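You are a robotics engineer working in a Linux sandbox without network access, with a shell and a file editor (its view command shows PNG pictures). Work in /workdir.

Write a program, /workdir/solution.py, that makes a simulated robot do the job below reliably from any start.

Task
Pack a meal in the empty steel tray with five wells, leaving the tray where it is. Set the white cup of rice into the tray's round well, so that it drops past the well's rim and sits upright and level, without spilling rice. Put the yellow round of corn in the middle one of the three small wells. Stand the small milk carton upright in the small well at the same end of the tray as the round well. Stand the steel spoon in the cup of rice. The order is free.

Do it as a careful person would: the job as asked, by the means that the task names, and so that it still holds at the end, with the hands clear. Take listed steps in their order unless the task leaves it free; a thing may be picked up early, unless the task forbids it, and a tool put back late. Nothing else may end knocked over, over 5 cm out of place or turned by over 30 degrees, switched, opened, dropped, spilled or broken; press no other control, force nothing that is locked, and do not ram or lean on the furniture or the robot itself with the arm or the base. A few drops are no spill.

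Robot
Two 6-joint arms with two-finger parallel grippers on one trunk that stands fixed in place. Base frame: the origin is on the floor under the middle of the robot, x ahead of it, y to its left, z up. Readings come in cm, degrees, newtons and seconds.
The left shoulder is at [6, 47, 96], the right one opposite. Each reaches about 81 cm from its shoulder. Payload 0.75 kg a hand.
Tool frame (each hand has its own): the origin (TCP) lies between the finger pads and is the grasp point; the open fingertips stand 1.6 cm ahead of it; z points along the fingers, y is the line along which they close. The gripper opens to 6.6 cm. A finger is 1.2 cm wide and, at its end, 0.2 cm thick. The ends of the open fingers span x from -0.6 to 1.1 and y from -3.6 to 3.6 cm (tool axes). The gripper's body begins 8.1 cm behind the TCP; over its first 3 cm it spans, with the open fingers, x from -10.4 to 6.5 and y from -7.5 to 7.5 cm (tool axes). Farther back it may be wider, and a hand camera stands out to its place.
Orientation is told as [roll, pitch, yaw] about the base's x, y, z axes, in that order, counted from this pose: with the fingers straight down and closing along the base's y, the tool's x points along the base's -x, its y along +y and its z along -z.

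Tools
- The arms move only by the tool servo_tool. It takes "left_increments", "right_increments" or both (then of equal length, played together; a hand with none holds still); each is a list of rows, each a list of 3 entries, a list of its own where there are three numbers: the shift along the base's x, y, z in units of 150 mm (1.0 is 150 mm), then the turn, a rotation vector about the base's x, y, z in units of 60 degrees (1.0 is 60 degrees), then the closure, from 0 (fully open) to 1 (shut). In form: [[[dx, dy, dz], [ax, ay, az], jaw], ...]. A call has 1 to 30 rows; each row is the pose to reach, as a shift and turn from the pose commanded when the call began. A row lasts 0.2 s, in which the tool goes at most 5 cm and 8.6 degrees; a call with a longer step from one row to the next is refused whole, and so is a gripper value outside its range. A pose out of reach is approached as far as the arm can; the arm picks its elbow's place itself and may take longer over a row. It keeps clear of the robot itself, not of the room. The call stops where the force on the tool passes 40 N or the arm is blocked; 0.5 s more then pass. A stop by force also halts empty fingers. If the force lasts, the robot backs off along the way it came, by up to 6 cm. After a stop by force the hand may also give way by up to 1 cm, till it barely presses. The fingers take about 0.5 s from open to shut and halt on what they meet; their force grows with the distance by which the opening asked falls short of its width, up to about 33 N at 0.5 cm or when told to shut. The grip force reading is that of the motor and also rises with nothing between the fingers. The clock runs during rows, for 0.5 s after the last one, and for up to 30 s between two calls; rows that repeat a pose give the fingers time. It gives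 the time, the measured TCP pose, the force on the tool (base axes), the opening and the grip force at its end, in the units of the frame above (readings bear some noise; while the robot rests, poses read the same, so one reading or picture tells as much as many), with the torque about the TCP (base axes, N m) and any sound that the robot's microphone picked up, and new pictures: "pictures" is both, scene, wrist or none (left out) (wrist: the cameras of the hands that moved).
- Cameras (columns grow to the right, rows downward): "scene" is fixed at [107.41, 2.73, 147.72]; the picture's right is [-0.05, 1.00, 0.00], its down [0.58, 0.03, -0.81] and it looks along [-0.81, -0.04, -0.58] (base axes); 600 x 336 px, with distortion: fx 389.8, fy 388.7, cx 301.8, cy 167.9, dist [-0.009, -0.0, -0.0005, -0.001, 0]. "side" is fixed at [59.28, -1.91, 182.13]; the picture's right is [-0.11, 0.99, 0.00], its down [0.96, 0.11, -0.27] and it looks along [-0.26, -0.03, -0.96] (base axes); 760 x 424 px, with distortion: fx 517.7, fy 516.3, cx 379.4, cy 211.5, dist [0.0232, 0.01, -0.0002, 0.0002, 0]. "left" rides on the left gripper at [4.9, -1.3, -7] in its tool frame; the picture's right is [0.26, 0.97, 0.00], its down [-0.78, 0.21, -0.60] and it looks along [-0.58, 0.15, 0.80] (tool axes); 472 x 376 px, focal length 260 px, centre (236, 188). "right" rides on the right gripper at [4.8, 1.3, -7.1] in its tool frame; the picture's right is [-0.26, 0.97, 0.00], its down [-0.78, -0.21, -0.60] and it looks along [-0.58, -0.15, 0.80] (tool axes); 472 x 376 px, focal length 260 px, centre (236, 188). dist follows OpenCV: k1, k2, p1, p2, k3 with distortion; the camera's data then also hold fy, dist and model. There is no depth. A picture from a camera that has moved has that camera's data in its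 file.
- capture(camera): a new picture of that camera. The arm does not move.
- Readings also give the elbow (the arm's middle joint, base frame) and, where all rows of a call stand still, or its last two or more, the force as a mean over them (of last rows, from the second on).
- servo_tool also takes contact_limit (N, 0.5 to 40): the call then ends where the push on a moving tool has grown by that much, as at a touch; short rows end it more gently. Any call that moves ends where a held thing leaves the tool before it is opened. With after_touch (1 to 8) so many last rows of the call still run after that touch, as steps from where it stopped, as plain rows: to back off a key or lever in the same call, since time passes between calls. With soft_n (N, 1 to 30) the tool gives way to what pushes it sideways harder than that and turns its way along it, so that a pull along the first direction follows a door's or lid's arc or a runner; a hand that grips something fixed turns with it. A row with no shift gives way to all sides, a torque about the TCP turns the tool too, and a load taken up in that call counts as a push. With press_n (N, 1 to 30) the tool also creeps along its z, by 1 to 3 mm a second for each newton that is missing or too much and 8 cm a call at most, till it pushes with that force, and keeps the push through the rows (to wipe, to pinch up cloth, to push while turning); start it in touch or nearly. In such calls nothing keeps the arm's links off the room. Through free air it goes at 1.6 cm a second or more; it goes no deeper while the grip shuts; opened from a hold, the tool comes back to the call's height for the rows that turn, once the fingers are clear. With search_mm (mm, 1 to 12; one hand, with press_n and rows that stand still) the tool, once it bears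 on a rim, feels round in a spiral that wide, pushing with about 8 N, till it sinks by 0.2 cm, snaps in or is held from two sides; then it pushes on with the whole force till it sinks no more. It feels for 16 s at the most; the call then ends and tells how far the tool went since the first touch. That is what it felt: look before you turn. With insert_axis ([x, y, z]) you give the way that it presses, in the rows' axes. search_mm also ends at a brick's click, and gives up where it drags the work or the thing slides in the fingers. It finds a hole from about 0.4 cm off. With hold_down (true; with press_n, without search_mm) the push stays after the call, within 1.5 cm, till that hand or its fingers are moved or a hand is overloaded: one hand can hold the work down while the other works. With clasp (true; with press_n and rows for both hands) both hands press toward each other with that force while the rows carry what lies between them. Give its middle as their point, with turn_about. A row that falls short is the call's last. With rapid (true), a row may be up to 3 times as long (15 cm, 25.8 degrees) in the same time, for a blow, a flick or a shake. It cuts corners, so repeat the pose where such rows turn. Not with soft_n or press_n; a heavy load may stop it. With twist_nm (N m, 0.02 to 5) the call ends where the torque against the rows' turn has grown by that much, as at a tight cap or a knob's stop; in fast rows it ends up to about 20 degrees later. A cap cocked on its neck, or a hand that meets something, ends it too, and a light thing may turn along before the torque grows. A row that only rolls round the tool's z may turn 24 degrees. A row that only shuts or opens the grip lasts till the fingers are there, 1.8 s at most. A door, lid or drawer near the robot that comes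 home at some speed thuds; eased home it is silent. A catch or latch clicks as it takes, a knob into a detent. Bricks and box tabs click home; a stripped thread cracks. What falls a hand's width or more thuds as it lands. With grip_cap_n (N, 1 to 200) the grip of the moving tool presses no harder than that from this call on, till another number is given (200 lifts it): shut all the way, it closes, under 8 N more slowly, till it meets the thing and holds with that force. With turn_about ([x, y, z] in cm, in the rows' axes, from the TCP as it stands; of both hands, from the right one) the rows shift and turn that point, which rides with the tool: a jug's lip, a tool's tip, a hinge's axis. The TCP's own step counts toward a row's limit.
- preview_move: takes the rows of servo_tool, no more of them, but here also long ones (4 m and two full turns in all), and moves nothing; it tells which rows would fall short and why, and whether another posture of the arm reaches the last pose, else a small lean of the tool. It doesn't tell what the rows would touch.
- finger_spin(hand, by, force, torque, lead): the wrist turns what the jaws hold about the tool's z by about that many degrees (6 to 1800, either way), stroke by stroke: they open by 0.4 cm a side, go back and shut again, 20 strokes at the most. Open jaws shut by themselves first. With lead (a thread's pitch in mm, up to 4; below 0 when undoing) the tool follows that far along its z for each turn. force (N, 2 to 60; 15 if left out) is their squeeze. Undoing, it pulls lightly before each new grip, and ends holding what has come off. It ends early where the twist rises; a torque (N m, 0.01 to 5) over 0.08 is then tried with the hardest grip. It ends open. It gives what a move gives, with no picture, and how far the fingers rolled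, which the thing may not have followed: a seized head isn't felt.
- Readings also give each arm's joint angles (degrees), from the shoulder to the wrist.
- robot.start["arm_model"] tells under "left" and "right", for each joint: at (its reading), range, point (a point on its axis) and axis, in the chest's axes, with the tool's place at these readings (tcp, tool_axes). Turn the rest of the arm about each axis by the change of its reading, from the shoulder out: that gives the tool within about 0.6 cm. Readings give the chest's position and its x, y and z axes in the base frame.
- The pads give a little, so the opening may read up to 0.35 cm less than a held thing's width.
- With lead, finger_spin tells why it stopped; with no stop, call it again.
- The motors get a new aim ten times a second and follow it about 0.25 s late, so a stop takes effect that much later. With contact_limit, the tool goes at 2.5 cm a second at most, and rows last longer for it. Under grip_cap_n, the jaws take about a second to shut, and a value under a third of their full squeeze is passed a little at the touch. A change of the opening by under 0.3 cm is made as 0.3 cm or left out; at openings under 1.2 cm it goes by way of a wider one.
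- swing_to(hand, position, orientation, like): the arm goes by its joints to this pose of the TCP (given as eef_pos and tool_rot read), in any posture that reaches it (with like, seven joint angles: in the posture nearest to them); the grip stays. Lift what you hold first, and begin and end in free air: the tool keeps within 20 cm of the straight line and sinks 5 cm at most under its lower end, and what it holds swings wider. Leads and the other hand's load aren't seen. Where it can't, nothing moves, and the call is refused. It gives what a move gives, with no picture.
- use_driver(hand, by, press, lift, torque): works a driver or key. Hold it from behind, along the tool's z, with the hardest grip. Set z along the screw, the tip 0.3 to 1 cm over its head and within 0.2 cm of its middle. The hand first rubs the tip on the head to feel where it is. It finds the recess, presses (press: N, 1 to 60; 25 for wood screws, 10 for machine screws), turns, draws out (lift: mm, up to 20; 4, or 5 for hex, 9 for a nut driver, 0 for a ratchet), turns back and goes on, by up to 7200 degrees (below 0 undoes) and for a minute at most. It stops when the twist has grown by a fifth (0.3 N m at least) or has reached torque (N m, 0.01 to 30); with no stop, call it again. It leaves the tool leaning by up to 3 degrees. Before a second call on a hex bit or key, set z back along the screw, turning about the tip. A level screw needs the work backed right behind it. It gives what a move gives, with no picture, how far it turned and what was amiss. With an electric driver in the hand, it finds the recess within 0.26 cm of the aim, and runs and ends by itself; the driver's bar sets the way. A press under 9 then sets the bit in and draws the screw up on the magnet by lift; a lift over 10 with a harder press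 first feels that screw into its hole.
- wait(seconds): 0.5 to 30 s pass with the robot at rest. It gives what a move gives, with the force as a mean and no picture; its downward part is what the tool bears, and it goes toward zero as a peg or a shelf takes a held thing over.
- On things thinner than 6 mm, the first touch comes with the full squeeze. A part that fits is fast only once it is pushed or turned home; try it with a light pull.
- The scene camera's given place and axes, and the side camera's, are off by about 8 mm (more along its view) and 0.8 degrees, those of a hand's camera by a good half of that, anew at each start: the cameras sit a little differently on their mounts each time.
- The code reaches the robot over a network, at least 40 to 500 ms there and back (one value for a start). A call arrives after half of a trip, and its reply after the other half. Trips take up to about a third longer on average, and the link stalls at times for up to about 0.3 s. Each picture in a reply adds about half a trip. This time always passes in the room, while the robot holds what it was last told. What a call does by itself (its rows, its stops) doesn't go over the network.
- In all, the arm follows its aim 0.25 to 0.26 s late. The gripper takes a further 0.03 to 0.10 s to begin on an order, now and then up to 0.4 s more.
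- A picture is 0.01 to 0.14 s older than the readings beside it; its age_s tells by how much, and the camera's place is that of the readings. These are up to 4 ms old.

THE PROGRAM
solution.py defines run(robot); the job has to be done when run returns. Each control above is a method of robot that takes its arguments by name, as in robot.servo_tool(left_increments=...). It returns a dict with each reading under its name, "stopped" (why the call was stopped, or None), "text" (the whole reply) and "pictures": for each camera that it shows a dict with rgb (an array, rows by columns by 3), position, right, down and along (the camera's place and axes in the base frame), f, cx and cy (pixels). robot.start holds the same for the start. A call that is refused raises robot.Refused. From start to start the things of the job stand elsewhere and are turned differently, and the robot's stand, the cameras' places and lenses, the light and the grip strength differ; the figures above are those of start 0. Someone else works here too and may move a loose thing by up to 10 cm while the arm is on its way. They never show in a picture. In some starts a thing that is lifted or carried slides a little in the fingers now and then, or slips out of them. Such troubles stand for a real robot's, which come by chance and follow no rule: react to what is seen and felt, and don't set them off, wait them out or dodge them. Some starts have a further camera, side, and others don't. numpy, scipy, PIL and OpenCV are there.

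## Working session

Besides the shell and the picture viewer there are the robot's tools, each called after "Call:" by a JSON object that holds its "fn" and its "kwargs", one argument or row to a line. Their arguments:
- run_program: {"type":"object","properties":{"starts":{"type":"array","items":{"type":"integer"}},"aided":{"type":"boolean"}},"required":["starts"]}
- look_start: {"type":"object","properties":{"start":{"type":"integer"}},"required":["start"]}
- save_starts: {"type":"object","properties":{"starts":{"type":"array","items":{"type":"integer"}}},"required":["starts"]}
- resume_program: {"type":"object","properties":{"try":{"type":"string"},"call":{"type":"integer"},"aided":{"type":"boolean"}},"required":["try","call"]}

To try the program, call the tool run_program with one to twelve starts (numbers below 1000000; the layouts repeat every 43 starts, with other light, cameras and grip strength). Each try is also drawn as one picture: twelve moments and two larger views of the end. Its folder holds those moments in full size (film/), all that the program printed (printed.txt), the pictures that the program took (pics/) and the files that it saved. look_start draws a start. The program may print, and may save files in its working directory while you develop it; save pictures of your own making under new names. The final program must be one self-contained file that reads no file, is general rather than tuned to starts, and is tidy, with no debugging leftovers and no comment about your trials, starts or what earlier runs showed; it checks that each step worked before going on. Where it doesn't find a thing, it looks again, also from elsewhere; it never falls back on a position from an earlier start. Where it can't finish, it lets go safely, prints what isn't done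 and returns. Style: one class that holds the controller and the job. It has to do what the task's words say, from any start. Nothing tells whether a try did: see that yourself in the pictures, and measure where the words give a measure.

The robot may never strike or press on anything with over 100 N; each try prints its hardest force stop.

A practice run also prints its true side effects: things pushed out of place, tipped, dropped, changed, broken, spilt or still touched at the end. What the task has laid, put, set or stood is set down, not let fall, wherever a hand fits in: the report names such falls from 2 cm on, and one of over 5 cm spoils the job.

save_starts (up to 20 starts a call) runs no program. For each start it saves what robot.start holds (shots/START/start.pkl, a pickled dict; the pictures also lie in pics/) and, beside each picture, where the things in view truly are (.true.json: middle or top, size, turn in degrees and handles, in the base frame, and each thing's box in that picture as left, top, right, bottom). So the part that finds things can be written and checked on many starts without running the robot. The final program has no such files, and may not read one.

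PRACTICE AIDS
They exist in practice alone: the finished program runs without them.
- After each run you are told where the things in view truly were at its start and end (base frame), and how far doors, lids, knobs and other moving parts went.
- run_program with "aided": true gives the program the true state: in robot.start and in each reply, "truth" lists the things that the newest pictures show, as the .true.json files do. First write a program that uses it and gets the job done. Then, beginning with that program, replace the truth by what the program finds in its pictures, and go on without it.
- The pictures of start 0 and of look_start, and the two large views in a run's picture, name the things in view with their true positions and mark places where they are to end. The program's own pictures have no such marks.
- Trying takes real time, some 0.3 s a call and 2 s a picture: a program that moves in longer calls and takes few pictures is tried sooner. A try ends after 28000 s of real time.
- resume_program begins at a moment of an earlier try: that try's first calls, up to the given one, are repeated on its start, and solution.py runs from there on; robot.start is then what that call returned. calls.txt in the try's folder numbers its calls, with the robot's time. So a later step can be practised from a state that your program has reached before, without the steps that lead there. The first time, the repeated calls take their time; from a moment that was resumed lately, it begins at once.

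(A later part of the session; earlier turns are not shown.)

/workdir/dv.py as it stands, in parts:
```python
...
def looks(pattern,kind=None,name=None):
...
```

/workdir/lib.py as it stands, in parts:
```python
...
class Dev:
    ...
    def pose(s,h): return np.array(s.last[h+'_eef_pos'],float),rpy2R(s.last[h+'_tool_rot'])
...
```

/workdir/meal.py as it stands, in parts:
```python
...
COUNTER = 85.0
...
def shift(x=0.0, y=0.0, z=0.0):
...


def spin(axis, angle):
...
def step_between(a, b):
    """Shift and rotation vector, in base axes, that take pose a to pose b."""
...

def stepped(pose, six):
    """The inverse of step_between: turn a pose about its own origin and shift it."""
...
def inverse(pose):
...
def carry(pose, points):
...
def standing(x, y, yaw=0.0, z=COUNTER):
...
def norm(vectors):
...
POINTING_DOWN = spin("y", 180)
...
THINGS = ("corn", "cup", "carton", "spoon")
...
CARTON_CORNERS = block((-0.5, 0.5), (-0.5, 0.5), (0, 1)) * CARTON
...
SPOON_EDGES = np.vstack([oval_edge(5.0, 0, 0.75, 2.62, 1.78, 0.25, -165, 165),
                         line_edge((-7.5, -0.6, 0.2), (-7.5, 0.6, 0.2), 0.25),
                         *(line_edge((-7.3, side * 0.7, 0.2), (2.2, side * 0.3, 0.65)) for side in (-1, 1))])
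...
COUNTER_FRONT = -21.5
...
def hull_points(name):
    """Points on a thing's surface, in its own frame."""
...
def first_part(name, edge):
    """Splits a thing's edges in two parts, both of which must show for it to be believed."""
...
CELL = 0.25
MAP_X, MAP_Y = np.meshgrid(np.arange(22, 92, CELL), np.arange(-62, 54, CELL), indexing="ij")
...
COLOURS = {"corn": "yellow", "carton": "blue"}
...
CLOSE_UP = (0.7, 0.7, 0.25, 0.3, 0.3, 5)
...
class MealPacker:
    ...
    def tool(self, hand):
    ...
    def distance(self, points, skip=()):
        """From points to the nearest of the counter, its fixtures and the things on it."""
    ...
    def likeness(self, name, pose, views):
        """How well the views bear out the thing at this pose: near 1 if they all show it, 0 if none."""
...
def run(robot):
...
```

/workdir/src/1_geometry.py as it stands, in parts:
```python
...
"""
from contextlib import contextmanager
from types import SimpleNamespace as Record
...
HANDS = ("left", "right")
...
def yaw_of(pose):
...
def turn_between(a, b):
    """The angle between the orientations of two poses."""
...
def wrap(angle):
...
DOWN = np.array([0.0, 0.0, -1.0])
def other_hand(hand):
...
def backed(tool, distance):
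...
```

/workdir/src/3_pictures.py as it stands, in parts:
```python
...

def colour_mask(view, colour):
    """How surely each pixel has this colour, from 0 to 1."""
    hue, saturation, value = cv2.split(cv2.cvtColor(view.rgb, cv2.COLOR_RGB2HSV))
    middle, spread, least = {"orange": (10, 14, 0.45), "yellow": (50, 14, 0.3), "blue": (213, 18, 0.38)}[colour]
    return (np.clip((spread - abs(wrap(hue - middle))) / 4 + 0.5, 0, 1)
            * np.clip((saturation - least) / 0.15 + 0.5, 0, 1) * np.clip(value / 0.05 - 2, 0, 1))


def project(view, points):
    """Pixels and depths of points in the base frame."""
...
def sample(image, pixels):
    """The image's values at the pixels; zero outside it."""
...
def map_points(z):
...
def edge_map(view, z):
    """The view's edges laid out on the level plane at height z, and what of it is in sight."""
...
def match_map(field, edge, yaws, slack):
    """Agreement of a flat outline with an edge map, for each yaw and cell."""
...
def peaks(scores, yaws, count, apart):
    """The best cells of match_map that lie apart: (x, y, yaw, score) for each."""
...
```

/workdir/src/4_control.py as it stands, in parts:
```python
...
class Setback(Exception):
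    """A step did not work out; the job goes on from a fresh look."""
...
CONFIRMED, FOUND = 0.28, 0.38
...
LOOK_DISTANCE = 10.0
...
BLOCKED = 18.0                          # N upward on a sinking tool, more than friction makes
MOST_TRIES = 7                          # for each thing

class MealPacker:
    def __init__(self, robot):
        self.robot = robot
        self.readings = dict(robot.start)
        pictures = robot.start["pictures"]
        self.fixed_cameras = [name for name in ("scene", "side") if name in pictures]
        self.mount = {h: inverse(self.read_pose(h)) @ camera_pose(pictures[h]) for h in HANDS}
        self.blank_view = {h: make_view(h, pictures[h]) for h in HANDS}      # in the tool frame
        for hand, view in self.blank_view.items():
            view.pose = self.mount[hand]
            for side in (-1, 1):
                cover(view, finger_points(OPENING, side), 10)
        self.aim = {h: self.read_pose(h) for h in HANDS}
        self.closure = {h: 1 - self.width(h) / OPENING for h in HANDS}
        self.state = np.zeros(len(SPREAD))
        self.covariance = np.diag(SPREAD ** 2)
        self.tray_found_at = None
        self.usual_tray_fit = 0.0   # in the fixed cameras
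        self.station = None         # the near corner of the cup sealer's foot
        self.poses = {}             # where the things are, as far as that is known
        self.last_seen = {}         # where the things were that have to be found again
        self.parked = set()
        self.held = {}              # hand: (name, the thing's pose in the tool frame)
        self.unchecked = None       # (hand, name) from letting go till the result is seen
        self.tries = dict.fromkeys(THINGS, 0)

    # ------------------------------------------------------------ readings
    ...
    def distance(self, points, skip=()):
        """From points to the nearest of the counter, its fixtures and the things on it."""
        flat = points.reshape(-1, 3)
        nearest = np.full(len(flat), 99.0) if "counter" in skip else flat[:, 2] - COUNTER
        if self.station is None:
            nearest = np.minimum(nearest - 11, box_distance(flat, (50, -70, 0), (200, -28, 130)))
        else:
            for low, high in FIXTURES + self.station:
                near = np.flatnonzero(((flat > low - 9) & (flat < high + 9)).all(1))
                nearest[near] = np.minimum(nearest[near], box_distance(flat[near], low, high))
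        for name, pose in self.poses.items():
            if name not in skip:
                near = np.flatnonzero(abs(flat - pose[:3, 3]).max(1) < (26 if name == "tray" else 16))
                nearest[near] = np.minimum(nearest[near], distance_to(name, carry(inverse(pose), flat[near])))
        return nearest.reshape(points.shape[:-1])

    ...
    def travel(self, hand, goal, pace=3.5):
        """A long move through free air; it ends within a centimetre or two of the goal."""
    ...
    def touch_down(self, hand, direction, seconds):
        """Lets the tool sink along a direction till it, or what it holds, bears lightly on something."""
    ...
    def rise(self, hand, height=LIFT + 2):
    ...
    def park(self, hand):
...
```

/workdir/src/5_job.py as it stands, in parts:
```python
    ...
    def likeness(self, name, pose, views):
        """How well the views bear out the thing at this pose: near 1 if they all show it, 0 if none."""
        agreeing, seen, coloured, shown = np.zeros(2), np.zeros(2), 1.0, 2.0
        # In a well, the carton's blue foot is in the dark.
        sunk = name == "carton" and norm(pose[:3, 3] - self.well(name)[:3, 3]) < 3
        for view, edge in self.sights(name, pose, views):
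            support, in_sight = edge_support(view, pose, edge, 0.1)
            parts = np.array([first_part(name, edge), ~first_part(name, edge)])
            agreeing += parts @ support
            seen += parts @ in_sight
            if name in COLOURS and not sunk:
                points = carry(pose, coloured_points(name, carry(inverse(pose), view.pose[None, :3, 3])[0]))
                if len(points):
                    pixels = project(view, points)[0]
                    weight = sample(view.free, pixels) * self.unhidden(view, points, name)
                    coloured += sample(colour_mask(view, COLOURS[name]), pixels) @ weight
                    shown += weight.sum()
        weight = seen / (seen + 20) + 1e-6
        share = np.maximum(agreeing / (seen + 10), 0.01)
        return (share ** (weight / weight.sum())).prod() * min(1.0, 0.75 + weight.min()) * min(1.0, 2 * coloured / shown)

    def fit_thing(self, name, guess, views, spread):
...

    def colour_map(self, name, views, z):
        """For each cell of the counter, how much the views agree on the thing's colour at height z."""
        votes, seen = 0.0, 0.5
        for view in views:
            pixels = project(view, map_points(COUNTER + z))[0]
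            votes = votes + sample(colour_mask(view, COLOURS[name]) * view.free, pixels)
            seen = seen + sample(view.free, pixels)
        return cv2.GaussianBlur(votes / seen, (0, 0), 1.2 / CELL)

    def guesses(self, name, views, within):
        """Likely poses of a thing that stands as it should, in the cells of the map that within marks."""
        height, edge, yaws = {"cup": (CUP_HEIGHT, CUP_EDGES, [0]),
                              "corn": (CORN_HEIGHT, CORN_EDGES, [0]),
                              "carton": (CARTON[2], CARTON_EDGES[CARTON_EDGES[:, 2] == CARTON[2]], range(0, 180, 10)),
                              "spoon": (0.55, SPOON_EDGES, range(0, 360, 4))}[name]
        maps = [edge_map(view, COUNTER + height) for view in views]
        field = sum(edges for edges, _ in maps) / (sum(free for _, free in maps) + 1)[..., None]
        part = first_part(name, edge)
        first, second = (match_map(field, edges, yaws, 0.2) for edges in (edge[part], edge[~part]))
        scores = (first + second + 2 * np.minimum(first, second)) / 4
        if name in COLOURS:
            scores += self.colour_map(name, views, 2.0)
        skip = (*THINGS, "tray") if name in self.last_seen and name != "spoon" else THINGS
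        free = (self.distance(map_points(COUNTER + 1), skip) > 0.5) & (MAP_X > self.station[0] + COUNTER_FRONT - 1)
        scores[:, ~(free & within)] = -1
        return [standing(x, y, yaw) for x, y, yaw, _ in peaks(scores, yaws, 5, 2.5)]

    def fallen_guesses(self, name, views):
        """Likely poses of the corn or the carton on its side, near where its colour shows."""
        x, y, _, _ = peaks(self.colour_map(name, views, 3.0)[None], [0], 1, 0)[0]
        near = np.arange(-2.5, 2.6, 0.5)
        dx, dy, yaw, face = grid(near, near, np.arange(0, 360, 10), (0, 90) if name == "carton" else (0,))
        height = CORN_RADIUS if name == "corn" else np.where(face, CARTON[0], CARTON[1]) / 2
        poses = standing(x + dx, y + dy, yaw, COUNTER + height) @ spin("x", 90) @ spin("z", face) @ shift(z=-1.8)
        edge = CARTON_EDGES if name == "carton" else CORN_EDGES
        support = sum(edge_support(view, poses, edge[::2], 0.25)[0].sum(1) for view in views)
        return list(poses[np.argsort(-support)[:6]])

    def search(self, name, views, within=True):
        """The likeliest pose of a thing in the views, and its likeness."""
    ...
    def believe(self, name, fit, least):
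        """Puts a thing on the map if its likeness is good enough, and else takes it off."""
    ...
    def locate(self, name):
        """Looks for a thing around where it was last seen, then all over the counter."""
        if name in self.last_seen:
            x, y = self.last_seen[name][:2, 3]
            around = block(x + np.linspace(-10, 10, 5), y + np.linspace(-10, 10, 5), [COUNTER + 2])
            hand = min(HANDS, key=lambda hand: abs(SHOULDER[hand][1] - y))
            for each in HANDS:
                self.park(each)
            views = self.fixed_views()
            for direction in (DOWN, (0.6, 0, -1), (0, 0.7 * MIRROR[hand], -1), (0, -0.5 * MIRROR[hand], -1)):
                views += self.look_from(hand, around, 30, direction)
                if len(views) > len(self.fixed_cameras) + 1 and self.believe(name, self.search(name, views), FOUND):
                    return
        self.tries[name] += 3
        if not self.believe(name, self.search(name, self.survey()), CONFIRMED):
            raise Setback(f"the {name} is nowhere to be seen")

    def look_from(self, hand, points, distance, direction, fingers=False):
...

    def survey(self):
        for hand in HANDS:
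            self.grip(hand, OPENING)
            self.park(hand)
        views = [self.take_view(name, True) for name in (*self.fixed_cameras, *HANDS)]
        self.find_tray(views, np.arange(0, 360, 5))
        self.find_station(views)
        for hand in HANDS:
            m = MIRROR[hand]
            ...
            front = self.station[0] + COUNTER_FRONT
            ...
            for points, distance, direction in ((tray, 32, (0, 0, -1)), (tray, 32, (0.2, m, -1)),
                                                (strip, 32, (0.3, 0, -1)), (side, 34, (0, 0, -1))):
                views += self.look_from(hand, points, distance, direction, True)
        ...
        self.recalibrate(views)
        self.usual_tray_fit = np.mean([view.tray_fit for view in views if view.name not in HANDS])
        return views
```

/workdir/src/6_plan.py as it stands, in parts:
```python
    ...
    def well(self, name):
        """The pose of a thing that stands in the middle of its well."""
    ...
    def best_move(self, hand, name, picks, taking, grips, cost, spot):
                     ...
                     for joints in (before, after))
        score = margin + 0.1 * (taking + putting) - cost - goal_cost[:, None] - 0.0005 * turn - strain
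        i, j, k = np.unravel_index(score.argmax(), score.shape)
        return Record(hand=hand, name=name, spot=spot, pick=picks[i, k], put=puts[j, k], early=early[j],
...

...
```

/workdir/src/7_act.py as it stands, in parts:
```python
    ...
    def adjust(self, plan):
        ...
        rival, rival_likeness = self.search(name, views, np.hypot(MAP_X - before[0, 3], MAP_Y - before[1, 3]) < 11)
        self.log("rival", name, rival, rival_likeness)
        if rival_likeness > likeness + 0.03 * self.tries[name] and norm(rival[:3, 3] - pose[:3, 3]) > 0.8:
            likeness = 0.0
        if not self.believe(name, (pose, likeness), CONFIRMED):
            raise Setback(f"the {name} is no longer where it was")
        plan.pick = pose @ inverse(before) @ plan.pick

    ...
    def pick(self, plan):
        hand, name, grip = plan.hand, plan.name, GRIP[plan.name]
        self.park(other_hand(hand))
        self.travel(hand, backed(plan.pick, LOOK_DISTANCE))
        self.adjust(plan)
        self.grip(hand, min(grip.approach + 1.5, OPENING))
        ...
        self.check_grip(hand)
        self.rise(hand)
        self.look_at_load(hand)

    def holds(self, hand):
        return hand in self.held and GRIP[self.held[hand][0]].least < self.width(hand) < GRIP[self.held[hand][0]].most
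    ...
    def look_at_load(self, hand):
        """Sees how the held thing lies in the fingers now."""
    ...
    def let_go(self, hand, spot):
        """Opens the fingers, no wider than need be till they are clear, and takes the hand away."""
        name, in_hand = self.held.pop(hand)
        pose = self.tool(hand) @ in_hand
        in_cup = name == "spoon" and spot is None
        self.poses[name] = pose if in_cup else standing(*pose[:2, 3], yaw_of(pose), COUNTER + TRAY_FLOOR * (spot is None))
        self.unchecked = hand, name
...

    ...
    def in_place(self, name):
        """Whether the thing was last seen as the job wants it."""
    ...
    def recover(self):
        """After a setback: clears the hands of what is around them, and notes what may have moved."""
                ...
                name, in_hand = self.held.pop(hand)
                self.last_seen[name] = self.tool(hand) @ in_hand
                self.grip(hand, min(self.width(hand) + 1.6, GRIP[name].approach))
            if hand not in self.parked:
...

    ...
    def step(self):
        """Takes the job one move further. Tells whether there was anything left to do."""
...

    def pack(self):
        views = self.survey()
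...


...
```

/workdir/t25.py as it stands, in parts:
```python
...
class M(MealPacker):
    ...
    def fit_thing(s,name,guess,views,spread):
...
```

```bash
cd /workdir && cat > t33.py <<'E'
from dv import *
import sys
def grey(m,views):
    votes, seen = 0.0, 0.5
    for view in views:
        hue, saturation, value = cv2.split(cv2.cvtColor(cv2.GaussianBlur(view.rgb,(0,0),1), cv2.COLOR_RGB2HSV))
        mask=np.clip((saturation-0.25)/0.1+0.5,0,1)*np.clip(value / 0.1 - 1.5, 0, 1)
        pixels = project(view, map_points(COUNTER + .5))[0]
        votes = votes + sample(mask * view.free, pixels)
        seen = seen + sample(view.free, pixels)
    return cv2.GaussianBlur(votes / seen, (0, 0), 1.2 / CELL)
def scores(m,views):
    edge, yaws = SPOON_EDGES, range(0, 360, 4)
    maps = [edge_map(view, COUNTER + .55) for view in views]
    field = sum(edges for edges, _ in maps) / (sum(free for _, free in maps) + 1)[..., None]
    part = first_part('spoon', edge); cross=abs(edge[:,4])>0.6
    a,b,c,d = (match_map(field, edge[p], yaws, 0.2) for p in (part,~part,part&cross,part&~cross))
    old = (a+b + 2 * np.minimum(a,b)) / 4
    g=grey(m,views)
    free = (m.distance(map_points(COUNTER + 1), THINGS) > 0.5) & (MAP_X > m.station[0] + COUNTER_FRONT - 1)
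    three=(b+c+d+3*np.minimum(np.minimum(b,c),d))/6
    out=[old,old-0.3*g,three,three-0.2*g,np.minimum(np.minimum(b,c),d)]
    for sc in out: sc[:, ~free] = -1
    return out,yaws
for L in looks('*','search','spoon'):
    if L.k>40: continue
    o=''
    S,yaws=scores(L.m,[v for v in L.views if v.name!='side'])
    for sc in S:
        P=peaks(sc,yaws,30,2.5); t=L.truth['centre']
        r=[i for i,p in enumerate(P) if np.hypot(p[0]-t[0]-.5,p[1]-t[1])<1.8]
        others=[p for i,p in enumerate(P) if np.hypot(p[0]-t[0],p[1]-t[1])>6]
        o+=f' | {r[:1]} {P[r[0]][3] if r else 0:.2f} o {others[0][3]:.2f} {others[0][0]:3.0f},{others[0][1]:3.0f}'
    print(L.run[4:].ljust(7),o)
E
python t33.py
```

```text
start10  | [2] 0.23 o 0.26  57, -8 | [1] 0.23 o 0.26  57, -8 | [2] 0.20 o 0.23  57, -8 | [1] 0.20 o 0.22  57, -8 | [2] 0.18 o 0.20  57, -8
start11  | [1] 0.32 o 0.35  42, 28 | [0] 0.32 o 0.28  54, -8 | [0] 0.30 o 0.28  42, 29 | [0] 0.30 o 0.25  54, -8 | [0] 0.27 o 0.25  42, 29
start12  | [2] 0.24 o 0.26  42, 33 | [0] 0.24 o 0.24  60, -4 | [0] 0.22 o 0.22  55,-37 | [0] 0.22 o 0.20  60, -4 | [0] 0.21 o 0.21  54,-37
start13  | [9] 0.24 o 0.35  37, 29 | [0] 0.24 o 0.23  62,-12 | [4] 0.25 o 0.27  42, 29 | [0] 0.25 o 0.21  40, -8 | [5] 0.20 o 0.24  37, 32
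start14  | [0] 0.31 o 0.29  42, 39 | [0] 0.31 o 0.25  60, -9 | [0] 0.30 o 0.24  42, 38 | [0] 0.30 o 0.22  60, -9 | [0] 0.28 o 0.22  42, 38
start15  | [0] 0.30 o 0.30  48, 24 | [0] 0.30 o 0.25  74,-19 | [0] 0.26 o 0.25  55,-46 | [0] 0.26 o 0.20  74,-19 | [1] 0.23 o 0.24  48, 24
start3   | [1] 0.34 o 0.36  42, 28 | [0] 0.34 o 0.28  52, -4 | [2] 0.25 o 0.30  43, 29 | [0] 0.25 o 0.23  52, -4 | [2] 0.22 o 0.27  43, 29
start6   | [1] 0.28 o 0.28  75,  4 | [1] 0.28 o 0.28  75,  4 | [0] 0.26 o 0.23  75,  4 | [0] 0.26 o 0.23  75,  4 | [0] 0.23 o 0.22  48, 34
start10  | [0] 0.29 o 0.26  56, -7 | [0] 0.29 o 0.26  56, -7 | [0] 0.25 o 0.21  57, -7 | [0] 0.25 o 0.21  57, -7 | [0] 0.21 o 0.19  57, -7
start16  | [1] 0.32 o 0.35  42, 24 | [0] 0.32 o 0.24  63,-13 | [0] 0.31 o 0.28  42, 24 | [0] 0.31 o 0.23  63,-13 | [0] 0.30 o 0.26  42, 24
start17  | [4] 0.26 o 0.30  42, 24 | [1] 0.26 o 0.29  38,-12 | [0] 0.25 o 0.24  42, 24 | [0] 0.25 o 0.21  49, -3 | [0] 0.23 o 0.22  42, 24
start18  | [13] 0.23 o 0.33  42, 28 | [0] 0.23 o 0.20  38, 37 | [6] 0.23 o 0.26  42, 29 | [0] 0.23 o 0.19  37, 38 | [5] 0.21 o 0.23  37, 32
start19  | [1] 0.33 o 0.35  42, 39 | [0] 0.33 o 0.26  49,  2 | [0] 0.30 o 0.27  42, 39 | [0] 0.30 o 0.24  29, 26 | [0] 0.25 o 0.24  43, 42
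start20  | [0] 0.32 o 0.31  42, 39 | [0] 0.32 o 0.28  52, 12 | [2] 0.26 o 0.26  52, 12 | [1] 0.26 o 0.26  52, 12 | [2] 0.24 o 0.24  42, 38
start21  | [1] 0.28 o 0.31  42, 34 | [0] 0.28 o 0.24  57, 12 | [0] 0.28 o 0.28  42, 34 | [0] 0.28 o 0.23  57, 12 | [1] 0.24 o 0.26  42, 34
start22  | [4] 0.32 o 0.38  47, 28 | [0] 0.32 o 0.30  34,  1 | [0] 0.32 o 0.31  34,  1 | [0] 0.32 o 0.31  34,  1 | [0] 0.28 o 0.26  35,  1
```

```bash
cd /workdir && cat > t34.py <<'E'
from dv import *
import sys,collections
# adjust with the thing believed elsewhere: what is accepted?
meal.COLOURS_ALL=dict(COLOURS)
rng=np.random.default_rng(1)
R=collections.defaultdict(list)
for L in looks('*','adjust','carton'):
    if L.run in('016_start10','016_start19') and L.k>150: continue
    m=L.m; v=L.views
    def both(g):
        meal.COLOURS.pop('carton',None); p,l0=m.fit_thing('carton',g,v,CLOSE_UP); meal.COLOURS['carton']='blue'; return p,l0,m.likeness('carton',p,v)
    p,a,b=both(L.pose); o=f'{L.run} {L.k} true {a:.2f} {b:.2f} |'
    F=[]
    for i in range(10):
        an=rng.uniform(0,6.28); d=rng.uniform(3,10); g=stepped(L.pose,(d*np.cos(an),d*np.sin(an),0,0,0,rng.uniform(-30,30)))
        q,a,b=both(g)
        if norm(q[:3,3]-p[:3,3])>0.8: F.append((a,b,norm(q[:3,3]-p[:3,3])))
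    F=np.array(F); print(o,'false max',F[F[:,0].argmax()],F[F[:,1].argmax()])
E
python t34.py
```

```text
015_start10 196 true 0.51 0.32 | false max [ 0.25  0.25 10.5 ] [ 0.25  0.25 10.5 ]
015_start10 200 true 0.62 0.62 | false max [0.1  0.1  5.25] [0.1  0.1  5.25]
015_start11 85 true 0.56 0.56 | false max [0.23 0.23 3.27] [0.23 0.23 3.27]
015_start11 88 true 0.60 0.60 | false max [0.14 0.14 4.02] [0.14 0.14 4.02]
015_start12 92 true 0.56 0.56 | false max [0.21 0.21 5.34] [0.21 0.21 5.34]
015_start12 95 true 0.64 0.64 | false max [0.24 0.24 5.77] [0.24 0.24 5.77]
015_start13 95 true 0.37 0.37 | false max [0.15 0.02 4.48] [0.1  0.1  6.07]
015_start13 98 true 0.67 0.67 | false max [0.32 0.32 4.83] [0.32 0.32 4.83]
015_start14 90 true 0.58 0.58 | false max [0.18 0.18 3.82] [0.18 0.18 3.82]
015_start14 93 true 0.65 0.65 | false max [0.18 0.18 3.93] [0.18 0.18 3.93]
015_start15 124 true 0.48 0.48 | false max [0.32 0.32 4.02] [0.32 0.32 4.02]
015_start15 128 true 0.68 0.68 | false max [0.27 0.27 6.38] [0.27 0.27 6.38]
015_start3 120 true 0.61 0.61 | false max [0.26 0.26 5.57] [0.26 0.26 5.57]
015_start3 124 true 0.63 0.63 | false max [0.34 0.34 4.44] [0.34 0.34 4.44]
015_start6 122 true 0.60 0.60 | false max [0.21 0.21 3.32] [0.21 0.21 3.32]
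015_start6 126 true 0.65 0.65 | false max [0.31 0.31 3.63] [0.31 0.31 3.63]
016_start10 129 true 0.39 0.30 | false max [0.14 0.03 3.4 ] [0.05 0.05 6.94]
016_start10 143 true 0.37 0.27 | false max [0.13 0.13 8.89] [0.13 0.13 8.89]
016_start16 96 true 0.60 0.60 | false max [0.24 0.24 4.79] [0.24 0.24 4.79]
016_start16 100 true 0.57 0.57 | false max [0.29 0.29 4.28] [0.29 0.29 4.28]
016_start17 150 true 0.52 0.52 | false max [0.36 0.06 4.37] [0.22 0.22 3.4 ]
016_start17 154 true 0.53 0.53 | false max [0.39 0.39 6.75] [0.39 0.39 6.75]
016_start18 150 true 0.63 0.63 | false max [0.24 0.24 4.03] [0.24 0.24 4.03]
016_start18 153 true 0.69 0.69 | false max [0.15 0.15 3.98] [0.15 0.15 3.98]
016_start19 89 true 0.55 0.11 | false max [0.2  0.02 3.17] [0.08 0.08 6.51]
016_start19 101 true 0.59 0.08 | false max [0.22 0.22 9.43] [0.22 0.22 9.43]
016_start19 112 true 0.59 0.10 | false max [0.12 0.12 6.48] [0.12 0.12 6.48]
016_start19 124 true 0.58 0.09 | false max [0.16 0.16 3.21] [0.16 0.16 3.21]
016_start19 135 true 0.59 0.10 | false max [0.24 0.24 3.21] [0.24 0.24 3.21]
016_start19 147 true 0.60 0.11 | false max [0.21 0.21 5.2 ] [0.21 0.21 5.2 ]
016_start20 200 true 0.70 0.70 | false max [0.37 0.37 3.21] [0.37 0.37 3.21]
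016_start20 204 true 0.70 0.70 | false max [0.29 0.29 5.98] [0.29 0.29 5.98]
016_start21 94 true 0.63 0.63 | false max [0.25 0.09 3.34] [ 0.2   0.2  11.25]
016_start21 97 true 0.66 0.66 | false max [0.19 0.19 3.8 ] [0.19 0.19 3.8 ]
016_start22 129 true 0.62 0.62 | false max [0.4  0.4  9.38] [0.4  0.4  9.38]
016_start22 133 true 0.66 0.66 | false max [0.49 0.49 3.42] [0.49 0.49 3.42]
```

```bash
cd /workdir && cat > t35.py <<'E'
from dv import *
for L in looks('016_start10','adjust','spoon'):
    if L.k!=268: continue
    m=L.m; print(m.poses.keys(), m.last_seen)
    T=m.tool('right'); print(T[:3,3])
    log=pickle.load(open('runs/016_start10/log.pkl','rb'))
    def rp(k):
        r=log[k][2]; roll,pitch,yaw=r['right_tool_rot']; return shift(*r['right_eef_pos'])@spin('z',yaw)@spin('y',pitch)@spin('x',roll)@POINTING_DOWN
    for k in (270,271,274):
        T2=T@inverse(rp(268))@rp(k); C=standing(37.25,4.2,114,85.1)
        print(k,T2[:3,3],carry(inverse(T2)@C,CARTON_CORNERS[1::2]))
E
python t35.py; python rep.py runs/016_start10 | tail -8 | cut -c1-250
```

```text
dict_keys(['tray', 'corn', 'cup', 'spoon']) {}
[35.92 -7.53 89.59]
   [297 t660] at grip spoon [ 0.11  0.13  1.45  0.62 -0.4   0.09]
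   Setback: the spoon is not in the right hand.
   [320 t713] at grip spoon [ 0.21 -0.1   1.42  0.62 -0.38 -0.16]
   Setback: the spoon is not in the right hand.
   [343 t766] at grip spoon [-0.05  0.1   1.4   1.02 -0.26  0.34]
   Setback: the spoon is not in the right hand.
   [366 t819] at grip spoon [ 0.2  -0.    1.45  0.74 -0.57 -0.2 ]
   Setback: the spoon is not in the right hand.Traceback (most recent call last):
  File "/workdir/t35.py", line 10, in <module>
    T2=T@inverse(rp(268))@rp(k); C=standing(37.25,4.2,114,85.1)
                 ~~^^^^^
  File "/workdir/t35.py", line 8, in rp
    r=log[k][2]; roll,pitch,yaw=r['right_tool_rot']; return shift(*r['right_eef_pos'])@spin('z',yaw)@spin('y',pitch)@spin('x',roll)@POINTING_DOWN
                                ~^^^^^^^^^^^^^^^^^^
KeyError: 'right_tool_rot'
```

```bash
cd /workdir && python - <<'E'
import re
def sub(f,a,b):
    s=open('src/'+f).read(); assert s.count(a)==1,(f,a,s.count(a)); open('src/'+f,'w').write(s.replace(a,b))
sub('1_geometry.py','from contextlib import contextmanager','from contextlib import contextmanager, suppress')
sub('3_pictures.py','''    middle, spread, least = {"orange": (10, 14, 0.45), "yellow": (50, 14, 0.3), "blue": (213, 18, 0.38)}[colour]
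    return (np.clip((spread - abs(wrap(hue - middle))) / 4 + 0.5, 0, 1)
            * np.clip((saturation - least) / 0.15 + 0.5, 0, 1) * np.clip(value / 0.05 - 2, 0, 1))
''','''    middle, spread, vivid, bright = {"orange": (10, 14, 0.45, 0.12), "yellow": (50, 14, 0.3, 0.12),
                                     "blue": (213, 18, 0.38, 0.12), "any": (0, 360, 0.27, 0.2)}[colour]
    return ramp(spread - abs(wrap(hue - middle)), 4) * ramp(saturation - vivid, 0.15) * ramp(value - bright, 0.05)
''')
sub('3_pictures.py','''def colour_mask(view, colour):''','''def ramp(value, width):
    """Goes from 0 to 1 as the value passes zero."""
    return np.clip(value / width + 0.5, 0, 1)


def colour_mask(view, colour):''')
sub('5_job.py','''        agreeing, seen, coloured, shown = np.zeros(2), np.zeros(2), 1.0, 2.0
        # In a well, the carton's blue foot is in the dark.
        sunk = name == "carton" and norm(pose[:3, 3] - self.well(name)[:3, 3]) < 3
''','''        agreeing, seen, coloured, shown = np.zeros(2), np.zeros(2), 1.0, 2.0
''')
sub('5_job.py','if name in COLOURS and not sunk:','if name in COLOURS:')
sub('5_job.py','''        return (share ** (weight / weight.sum())).prod() * min(1.0, 0.75 + weight.min()) * min(1.0, 2 * coloured / shown)
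''','''        shape = (share ** (weight / weight.sum())).prod() * min(1.0, 0.75 + weight.min())
        # The carton's blue foot is often in the dark, so its colour counts for little.
        return shape * np.interp(coloured / shown, (0, 0.5), (0.85 * (name == "carton"), 1))
''')
sub('5_job.py','''    def colour_map(self, name, views, z):
        """For each cell of the counter, how much the views agree on the thing's colour at height z."""''','''    def colour_map(self, colour, views, z):
        """For each cell of the counter, how much the views agree on a colour at height z."""''')
sub('5_job.py','votes + sample(colour_mask(view, COLOURS[name]) * view.free','votes + sample(colour_mask(view, colour) * view.free')
sub('5_job.py','''            scores += self.colour_map(name, views, 2.0)
''','''            scores += self.colour_map(COLOURS[name], views, 2.0)
        else:
            scores -= 0.25 * self.colour_map("any", views, height)
''')
sub('5_job.py','peaks(scores, yaws, 5, 2.5)]','peaks(scores, yaws, 8 if name == "spoon" else 4, 2.5)]')
sub('5_job.py','self.colour_map(name, views, 3.0)','self.colour_map(COLOURS[name], views, 3.0)')
sub('5_job.py','''        self.tries[name] += 3
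        if not self.believe(name, self.search(name, self.survey()), CONFIRMED):
            raise Setback(f"the {name} is nowhere to be seen")
''','''        self.tries[name] += 3 * (self.surveys > 0)
        views = self.survey()
        for each in THINGS:
            if each not in self.poses:
                self.believe(each, self.search(each, views), FOUND if self.surveys == 1 else CONFIRMED)
''')
sub('5_job.py','''    def survey(self):
        for hand in HANDS:''','''    def survey(self):
        """Views of the tray and the counter from all cameras, each time from somewhat elsewhere."""
        aside = np.array((0, (0, 0.5, -0.5)[self.surveys % 3], 0))
        for hand in HANDS:''')
sub('5_job.py','''                                                (strip, 32, (0.3, 0, -1)), (side, 34, (0, 0, -1))):''','''                                                (strip, 32, aside + (0.3, 0, -1)), (side, 34, aside + DOWN)):''')
sub('5_job.py','''        self.usual_tray_fit = np.mean([view.tray_fit for view in views if view.name not in HANDS])
''','''        self.usual_tray_fit = np.mean([view.tray_fit for view in views if view.name not in HANDS])
        self.surveys += 1
''')
sub('4_control.py','''        self.tries = dict.fromkeys(THINGS, 0)
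''','''        self.surveys = 0
        self.tries = dict.fromkeys(THINGS, 0)
        self.failed_picks = {name: [] for name in THINGS}       # tool poses
''')
sub('4_control.py','MOST_TRIES = 7  ','MOST_TRIES = 9  ')
sub('4_control.py','''        for name, pose in self.poses.items():
            if name not in skip:''','''        for name, pose in {**self.last_seen, **self.poses}.items():
            if name not in skip:''')
sub('6_plan.py','''        score = margin + 0.1 * (taking + putting) - cost - goal_cost[:, None] - 0.0005 * turn - strain
''','''        repeated = sum(0.15 * (turn_between(picks[:, None], pick) < 20) for pick in self.failed_picks[name])
        score = margin + 0.1 * (taking + putting) - cost - goal_cost[:, None] - 0.0005 * turn - strain - repeated
''')
sub('7_act.py','''        self.log("rival", name, rival, rival_likeness)
        if rival_likeness > likeness + 0.03 * self.tries[name] and norm(rival[:3, 3] - pose[:3, 3]) > 0.8:
            likeness = 0.0
        if not self.believe(name, (pose, likeness), CONFIRMED):''','''        self.log("rival", name, rival, rival_likeness)
        # A thing that is found at its place again and again is given the benefit of the doubt.
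        benefit = 0.03 * self.tries[name]
        if rival_likeness > likeness + benefit and norm(rival[:3, 3] - pose[:3, 3]) > 0.8:
            likeness = 0.0
        if not self.believe(name, (pose, likeness), max(CONFIRMED + 0.03 - benefit, 0.15)):''')
sub('7_act.py','''        self.park(other_hand(hand))
        self.travel(hand, backed(plan.pick, LOOK_DISTANCE))''','''        self.park(other_hand(hand))
        self.failed_picks[name].append(plan.pick)
        self.travel(hand, backed(plan.pick, LOOK_DISTANCE))''')
sub('7_act.py','''        self.rise(hand)
        self.look_at_load(hand)
''','''        self.rise(hand)
        self.look_at_load(hand)
        self.failed_picks[name].pop()
''')
sub('7_act.py','''                self.last_seen[name] = self.tool(hand) @ in_hand
''','''                pose = self.tool(hand) @ in_hand
                self.last_seen[name] = standing(*pose[:2, 3], yaw_of(pose))
''')
s=open('src/7_act.py').read(); i=s.index('    def pack(self):')
s=s[:i]+'''    def leave(self, hand):
        """Parks the hand. What it may still hold is first lowered till it bears on something."""
        if hand in self.held:
            for _ in range(4):
                self.touch_down(hand, DOWN, 5)
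            self.let_go(hand, self.tool(hand))
        self.park(hand)

    def pack(self):
        troubles = (Setback, self.robot.Refused)
        for _ in range(MOST_STEPS):
            try:
                if not self.step():
                    break
            except troubles as trouble:
                print(f"Setback: {trouble}.")
                with suppress(*troubles):
                    self.recover()
        for hand in HANDS:
            with suppress(*troubles):
                self.leave(hand)
        missing = [name for name in THINGS if not self.in_place(name)]
        print(f"Not done: the {', the '.join(missing)}." if missing else "The meal is packed.")


def run(robot):
    MealPacker(robot).pack()
'''
open('src/7_act.py','w').write(s)
sub('4_control.py','''MOST_TRIES = 9                          # for each thing
''','''MOST_TRIES = 9                          # for each thing
MOST_STEPS = 70
''')
E
sh build.sh; cat build.sh sol_dev.py; python -c "import meal"
```

```text
cd /workdir; cat src/*.py > meal.py
import sys; sys.path.insert(0,'/workdir')
import harness, devrun
def run(robot): harness.record(robot,devrun.job)
```

```bash
cd /workdir && cat >> devrun.py <<'E'

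class Fooled(Logged):
    """believes things elsewhere, as if someone had moved them"""
    done=None; modes=()
    def fool(s,name):
        rng=np.random.default_rng(int(abs(s.poses[name][0,3])*1000))
        for _ in range(100):
            a=rng.uniform(0,6.28); d=rng.uniform(3,10); p=stepped(s.poses[name],(d*np.cos(a),d*np.sin(a),0,0,0,rng.uniform(-20,20)))
            pts=carry(p,hull_points(name))
            if s.distance(pts,(name,'counter')).min()>2 and p[0,3]>s.station[0]+COUNTER_FRONT+2:
                print('FOOL',name,step_between(s.poses[name],p)); s.poses[name]=p; return
    def choose_plan(s,names):
        s.done=s.done or set()
        if 'move' in s.modes and names[0] not in s.done: s.done.add(names[0]); s.fool(names[0])
        return super().choose_plan(names)
    def hover(s,hand,spot):
        name=s.held[hand][0]
        if 'tray' in s.modes and spot is None and ('tray',name) not in s.done:
            s.done.add(('tray',name)); T=s.poses['tray']; rng=np.random.default_rng(int(T[0,3]*1000))
            a=rng.uniform(1.5,4.7); d=rng.uniform(2,8); N=stepped(T,(d*np.cos(a),d*np.sin(a),0,0,0,rng.uniform(-15,15))); D=N@inverse(T)
            print('FOOL tray',step_between(T,N))
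            for n in [n for n in THINGS if s.in_place(n)]+['tray']: s.poses[n]=D@s.poses[n]
            s.tray_found_at=D@s.tray_found_at
        return super().hover(hand,spot)
def fooled(modes):
    def job(r):
        t=time.process_time(); m=Fooled(r); m.modes=modes; m.pack(); print('cpu',round(time.process_time()-t),'t',m.readings['t'])
    return job
E
cp meal.py /tmp/meal_017.py; cat solution.py; cat rep.py
```

```text
import sys; sys.path.insert(0,'/workdir')
import harness, devrun
def run(robot): harness.record(robot,devrun.job)
"""rep.py runs... : what was unusual in these runs, and the true end state"""
from dv import *
import sys,re
def endstate(log):
    T={}
    for n,kw,r in log:
        for t in r.get('truth') or []: T[t['name']]=t
    if not T: return ''
    s=''
    for n,w in (('corn','middle small well'),('cup','round well'),('carton','corner well')):
        t=T[KEY[n]]; w=T['left meal tray '+w]; s+=f"{n[:4]} {norm(np.subtract(t['centre'][:2],w['top'][:2])):.1f} z{t['centre'][2]} t{t['tilt']}|"
    t=T[KEY['spoon']]; s+=f"spoon r{norm(np.subtract(t['centre'][:2],T[KEY['cup']]['centre'][:2])):.1f} z{t['centre'][2]} t{t['tilt']}"
    return s
for run in sorted(sys.argv[1:],key=srun):
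    log=pickle.load(open(run+'/log.pkl','rb')); L=open(run+'/out.txt').read().split('\n')
    lik=[float(l.split()[-1]) for l in L if ' believe ' in l]
    print('==',run[5:],endstate(log),'minlik',min(lik or [0]),L[-3][:40] if len(L)>2 else '',L[-2])
    for l in L[:-3]:
        if re.search('Setback|doubt| stop |Trace|Error|  File',l): print('  ',l[:200])
        elif ' at put ' in l or ' at grip ' in l:
            v=np.array(re.search(r'\[([^\]]*)\]',l[l.index(']')+1:])[1].split(),float)
            if norm(v[:3])>0.9: print('  ',l[:120])
        elif ' load ' in l:
            v=np.array(re.findall(r'\[([^\]]*)\]',l)[-1].split(),float)
            if norm(v[:3])>1.3 or norm(v[3:])>10: print('  ',l[:170])
```

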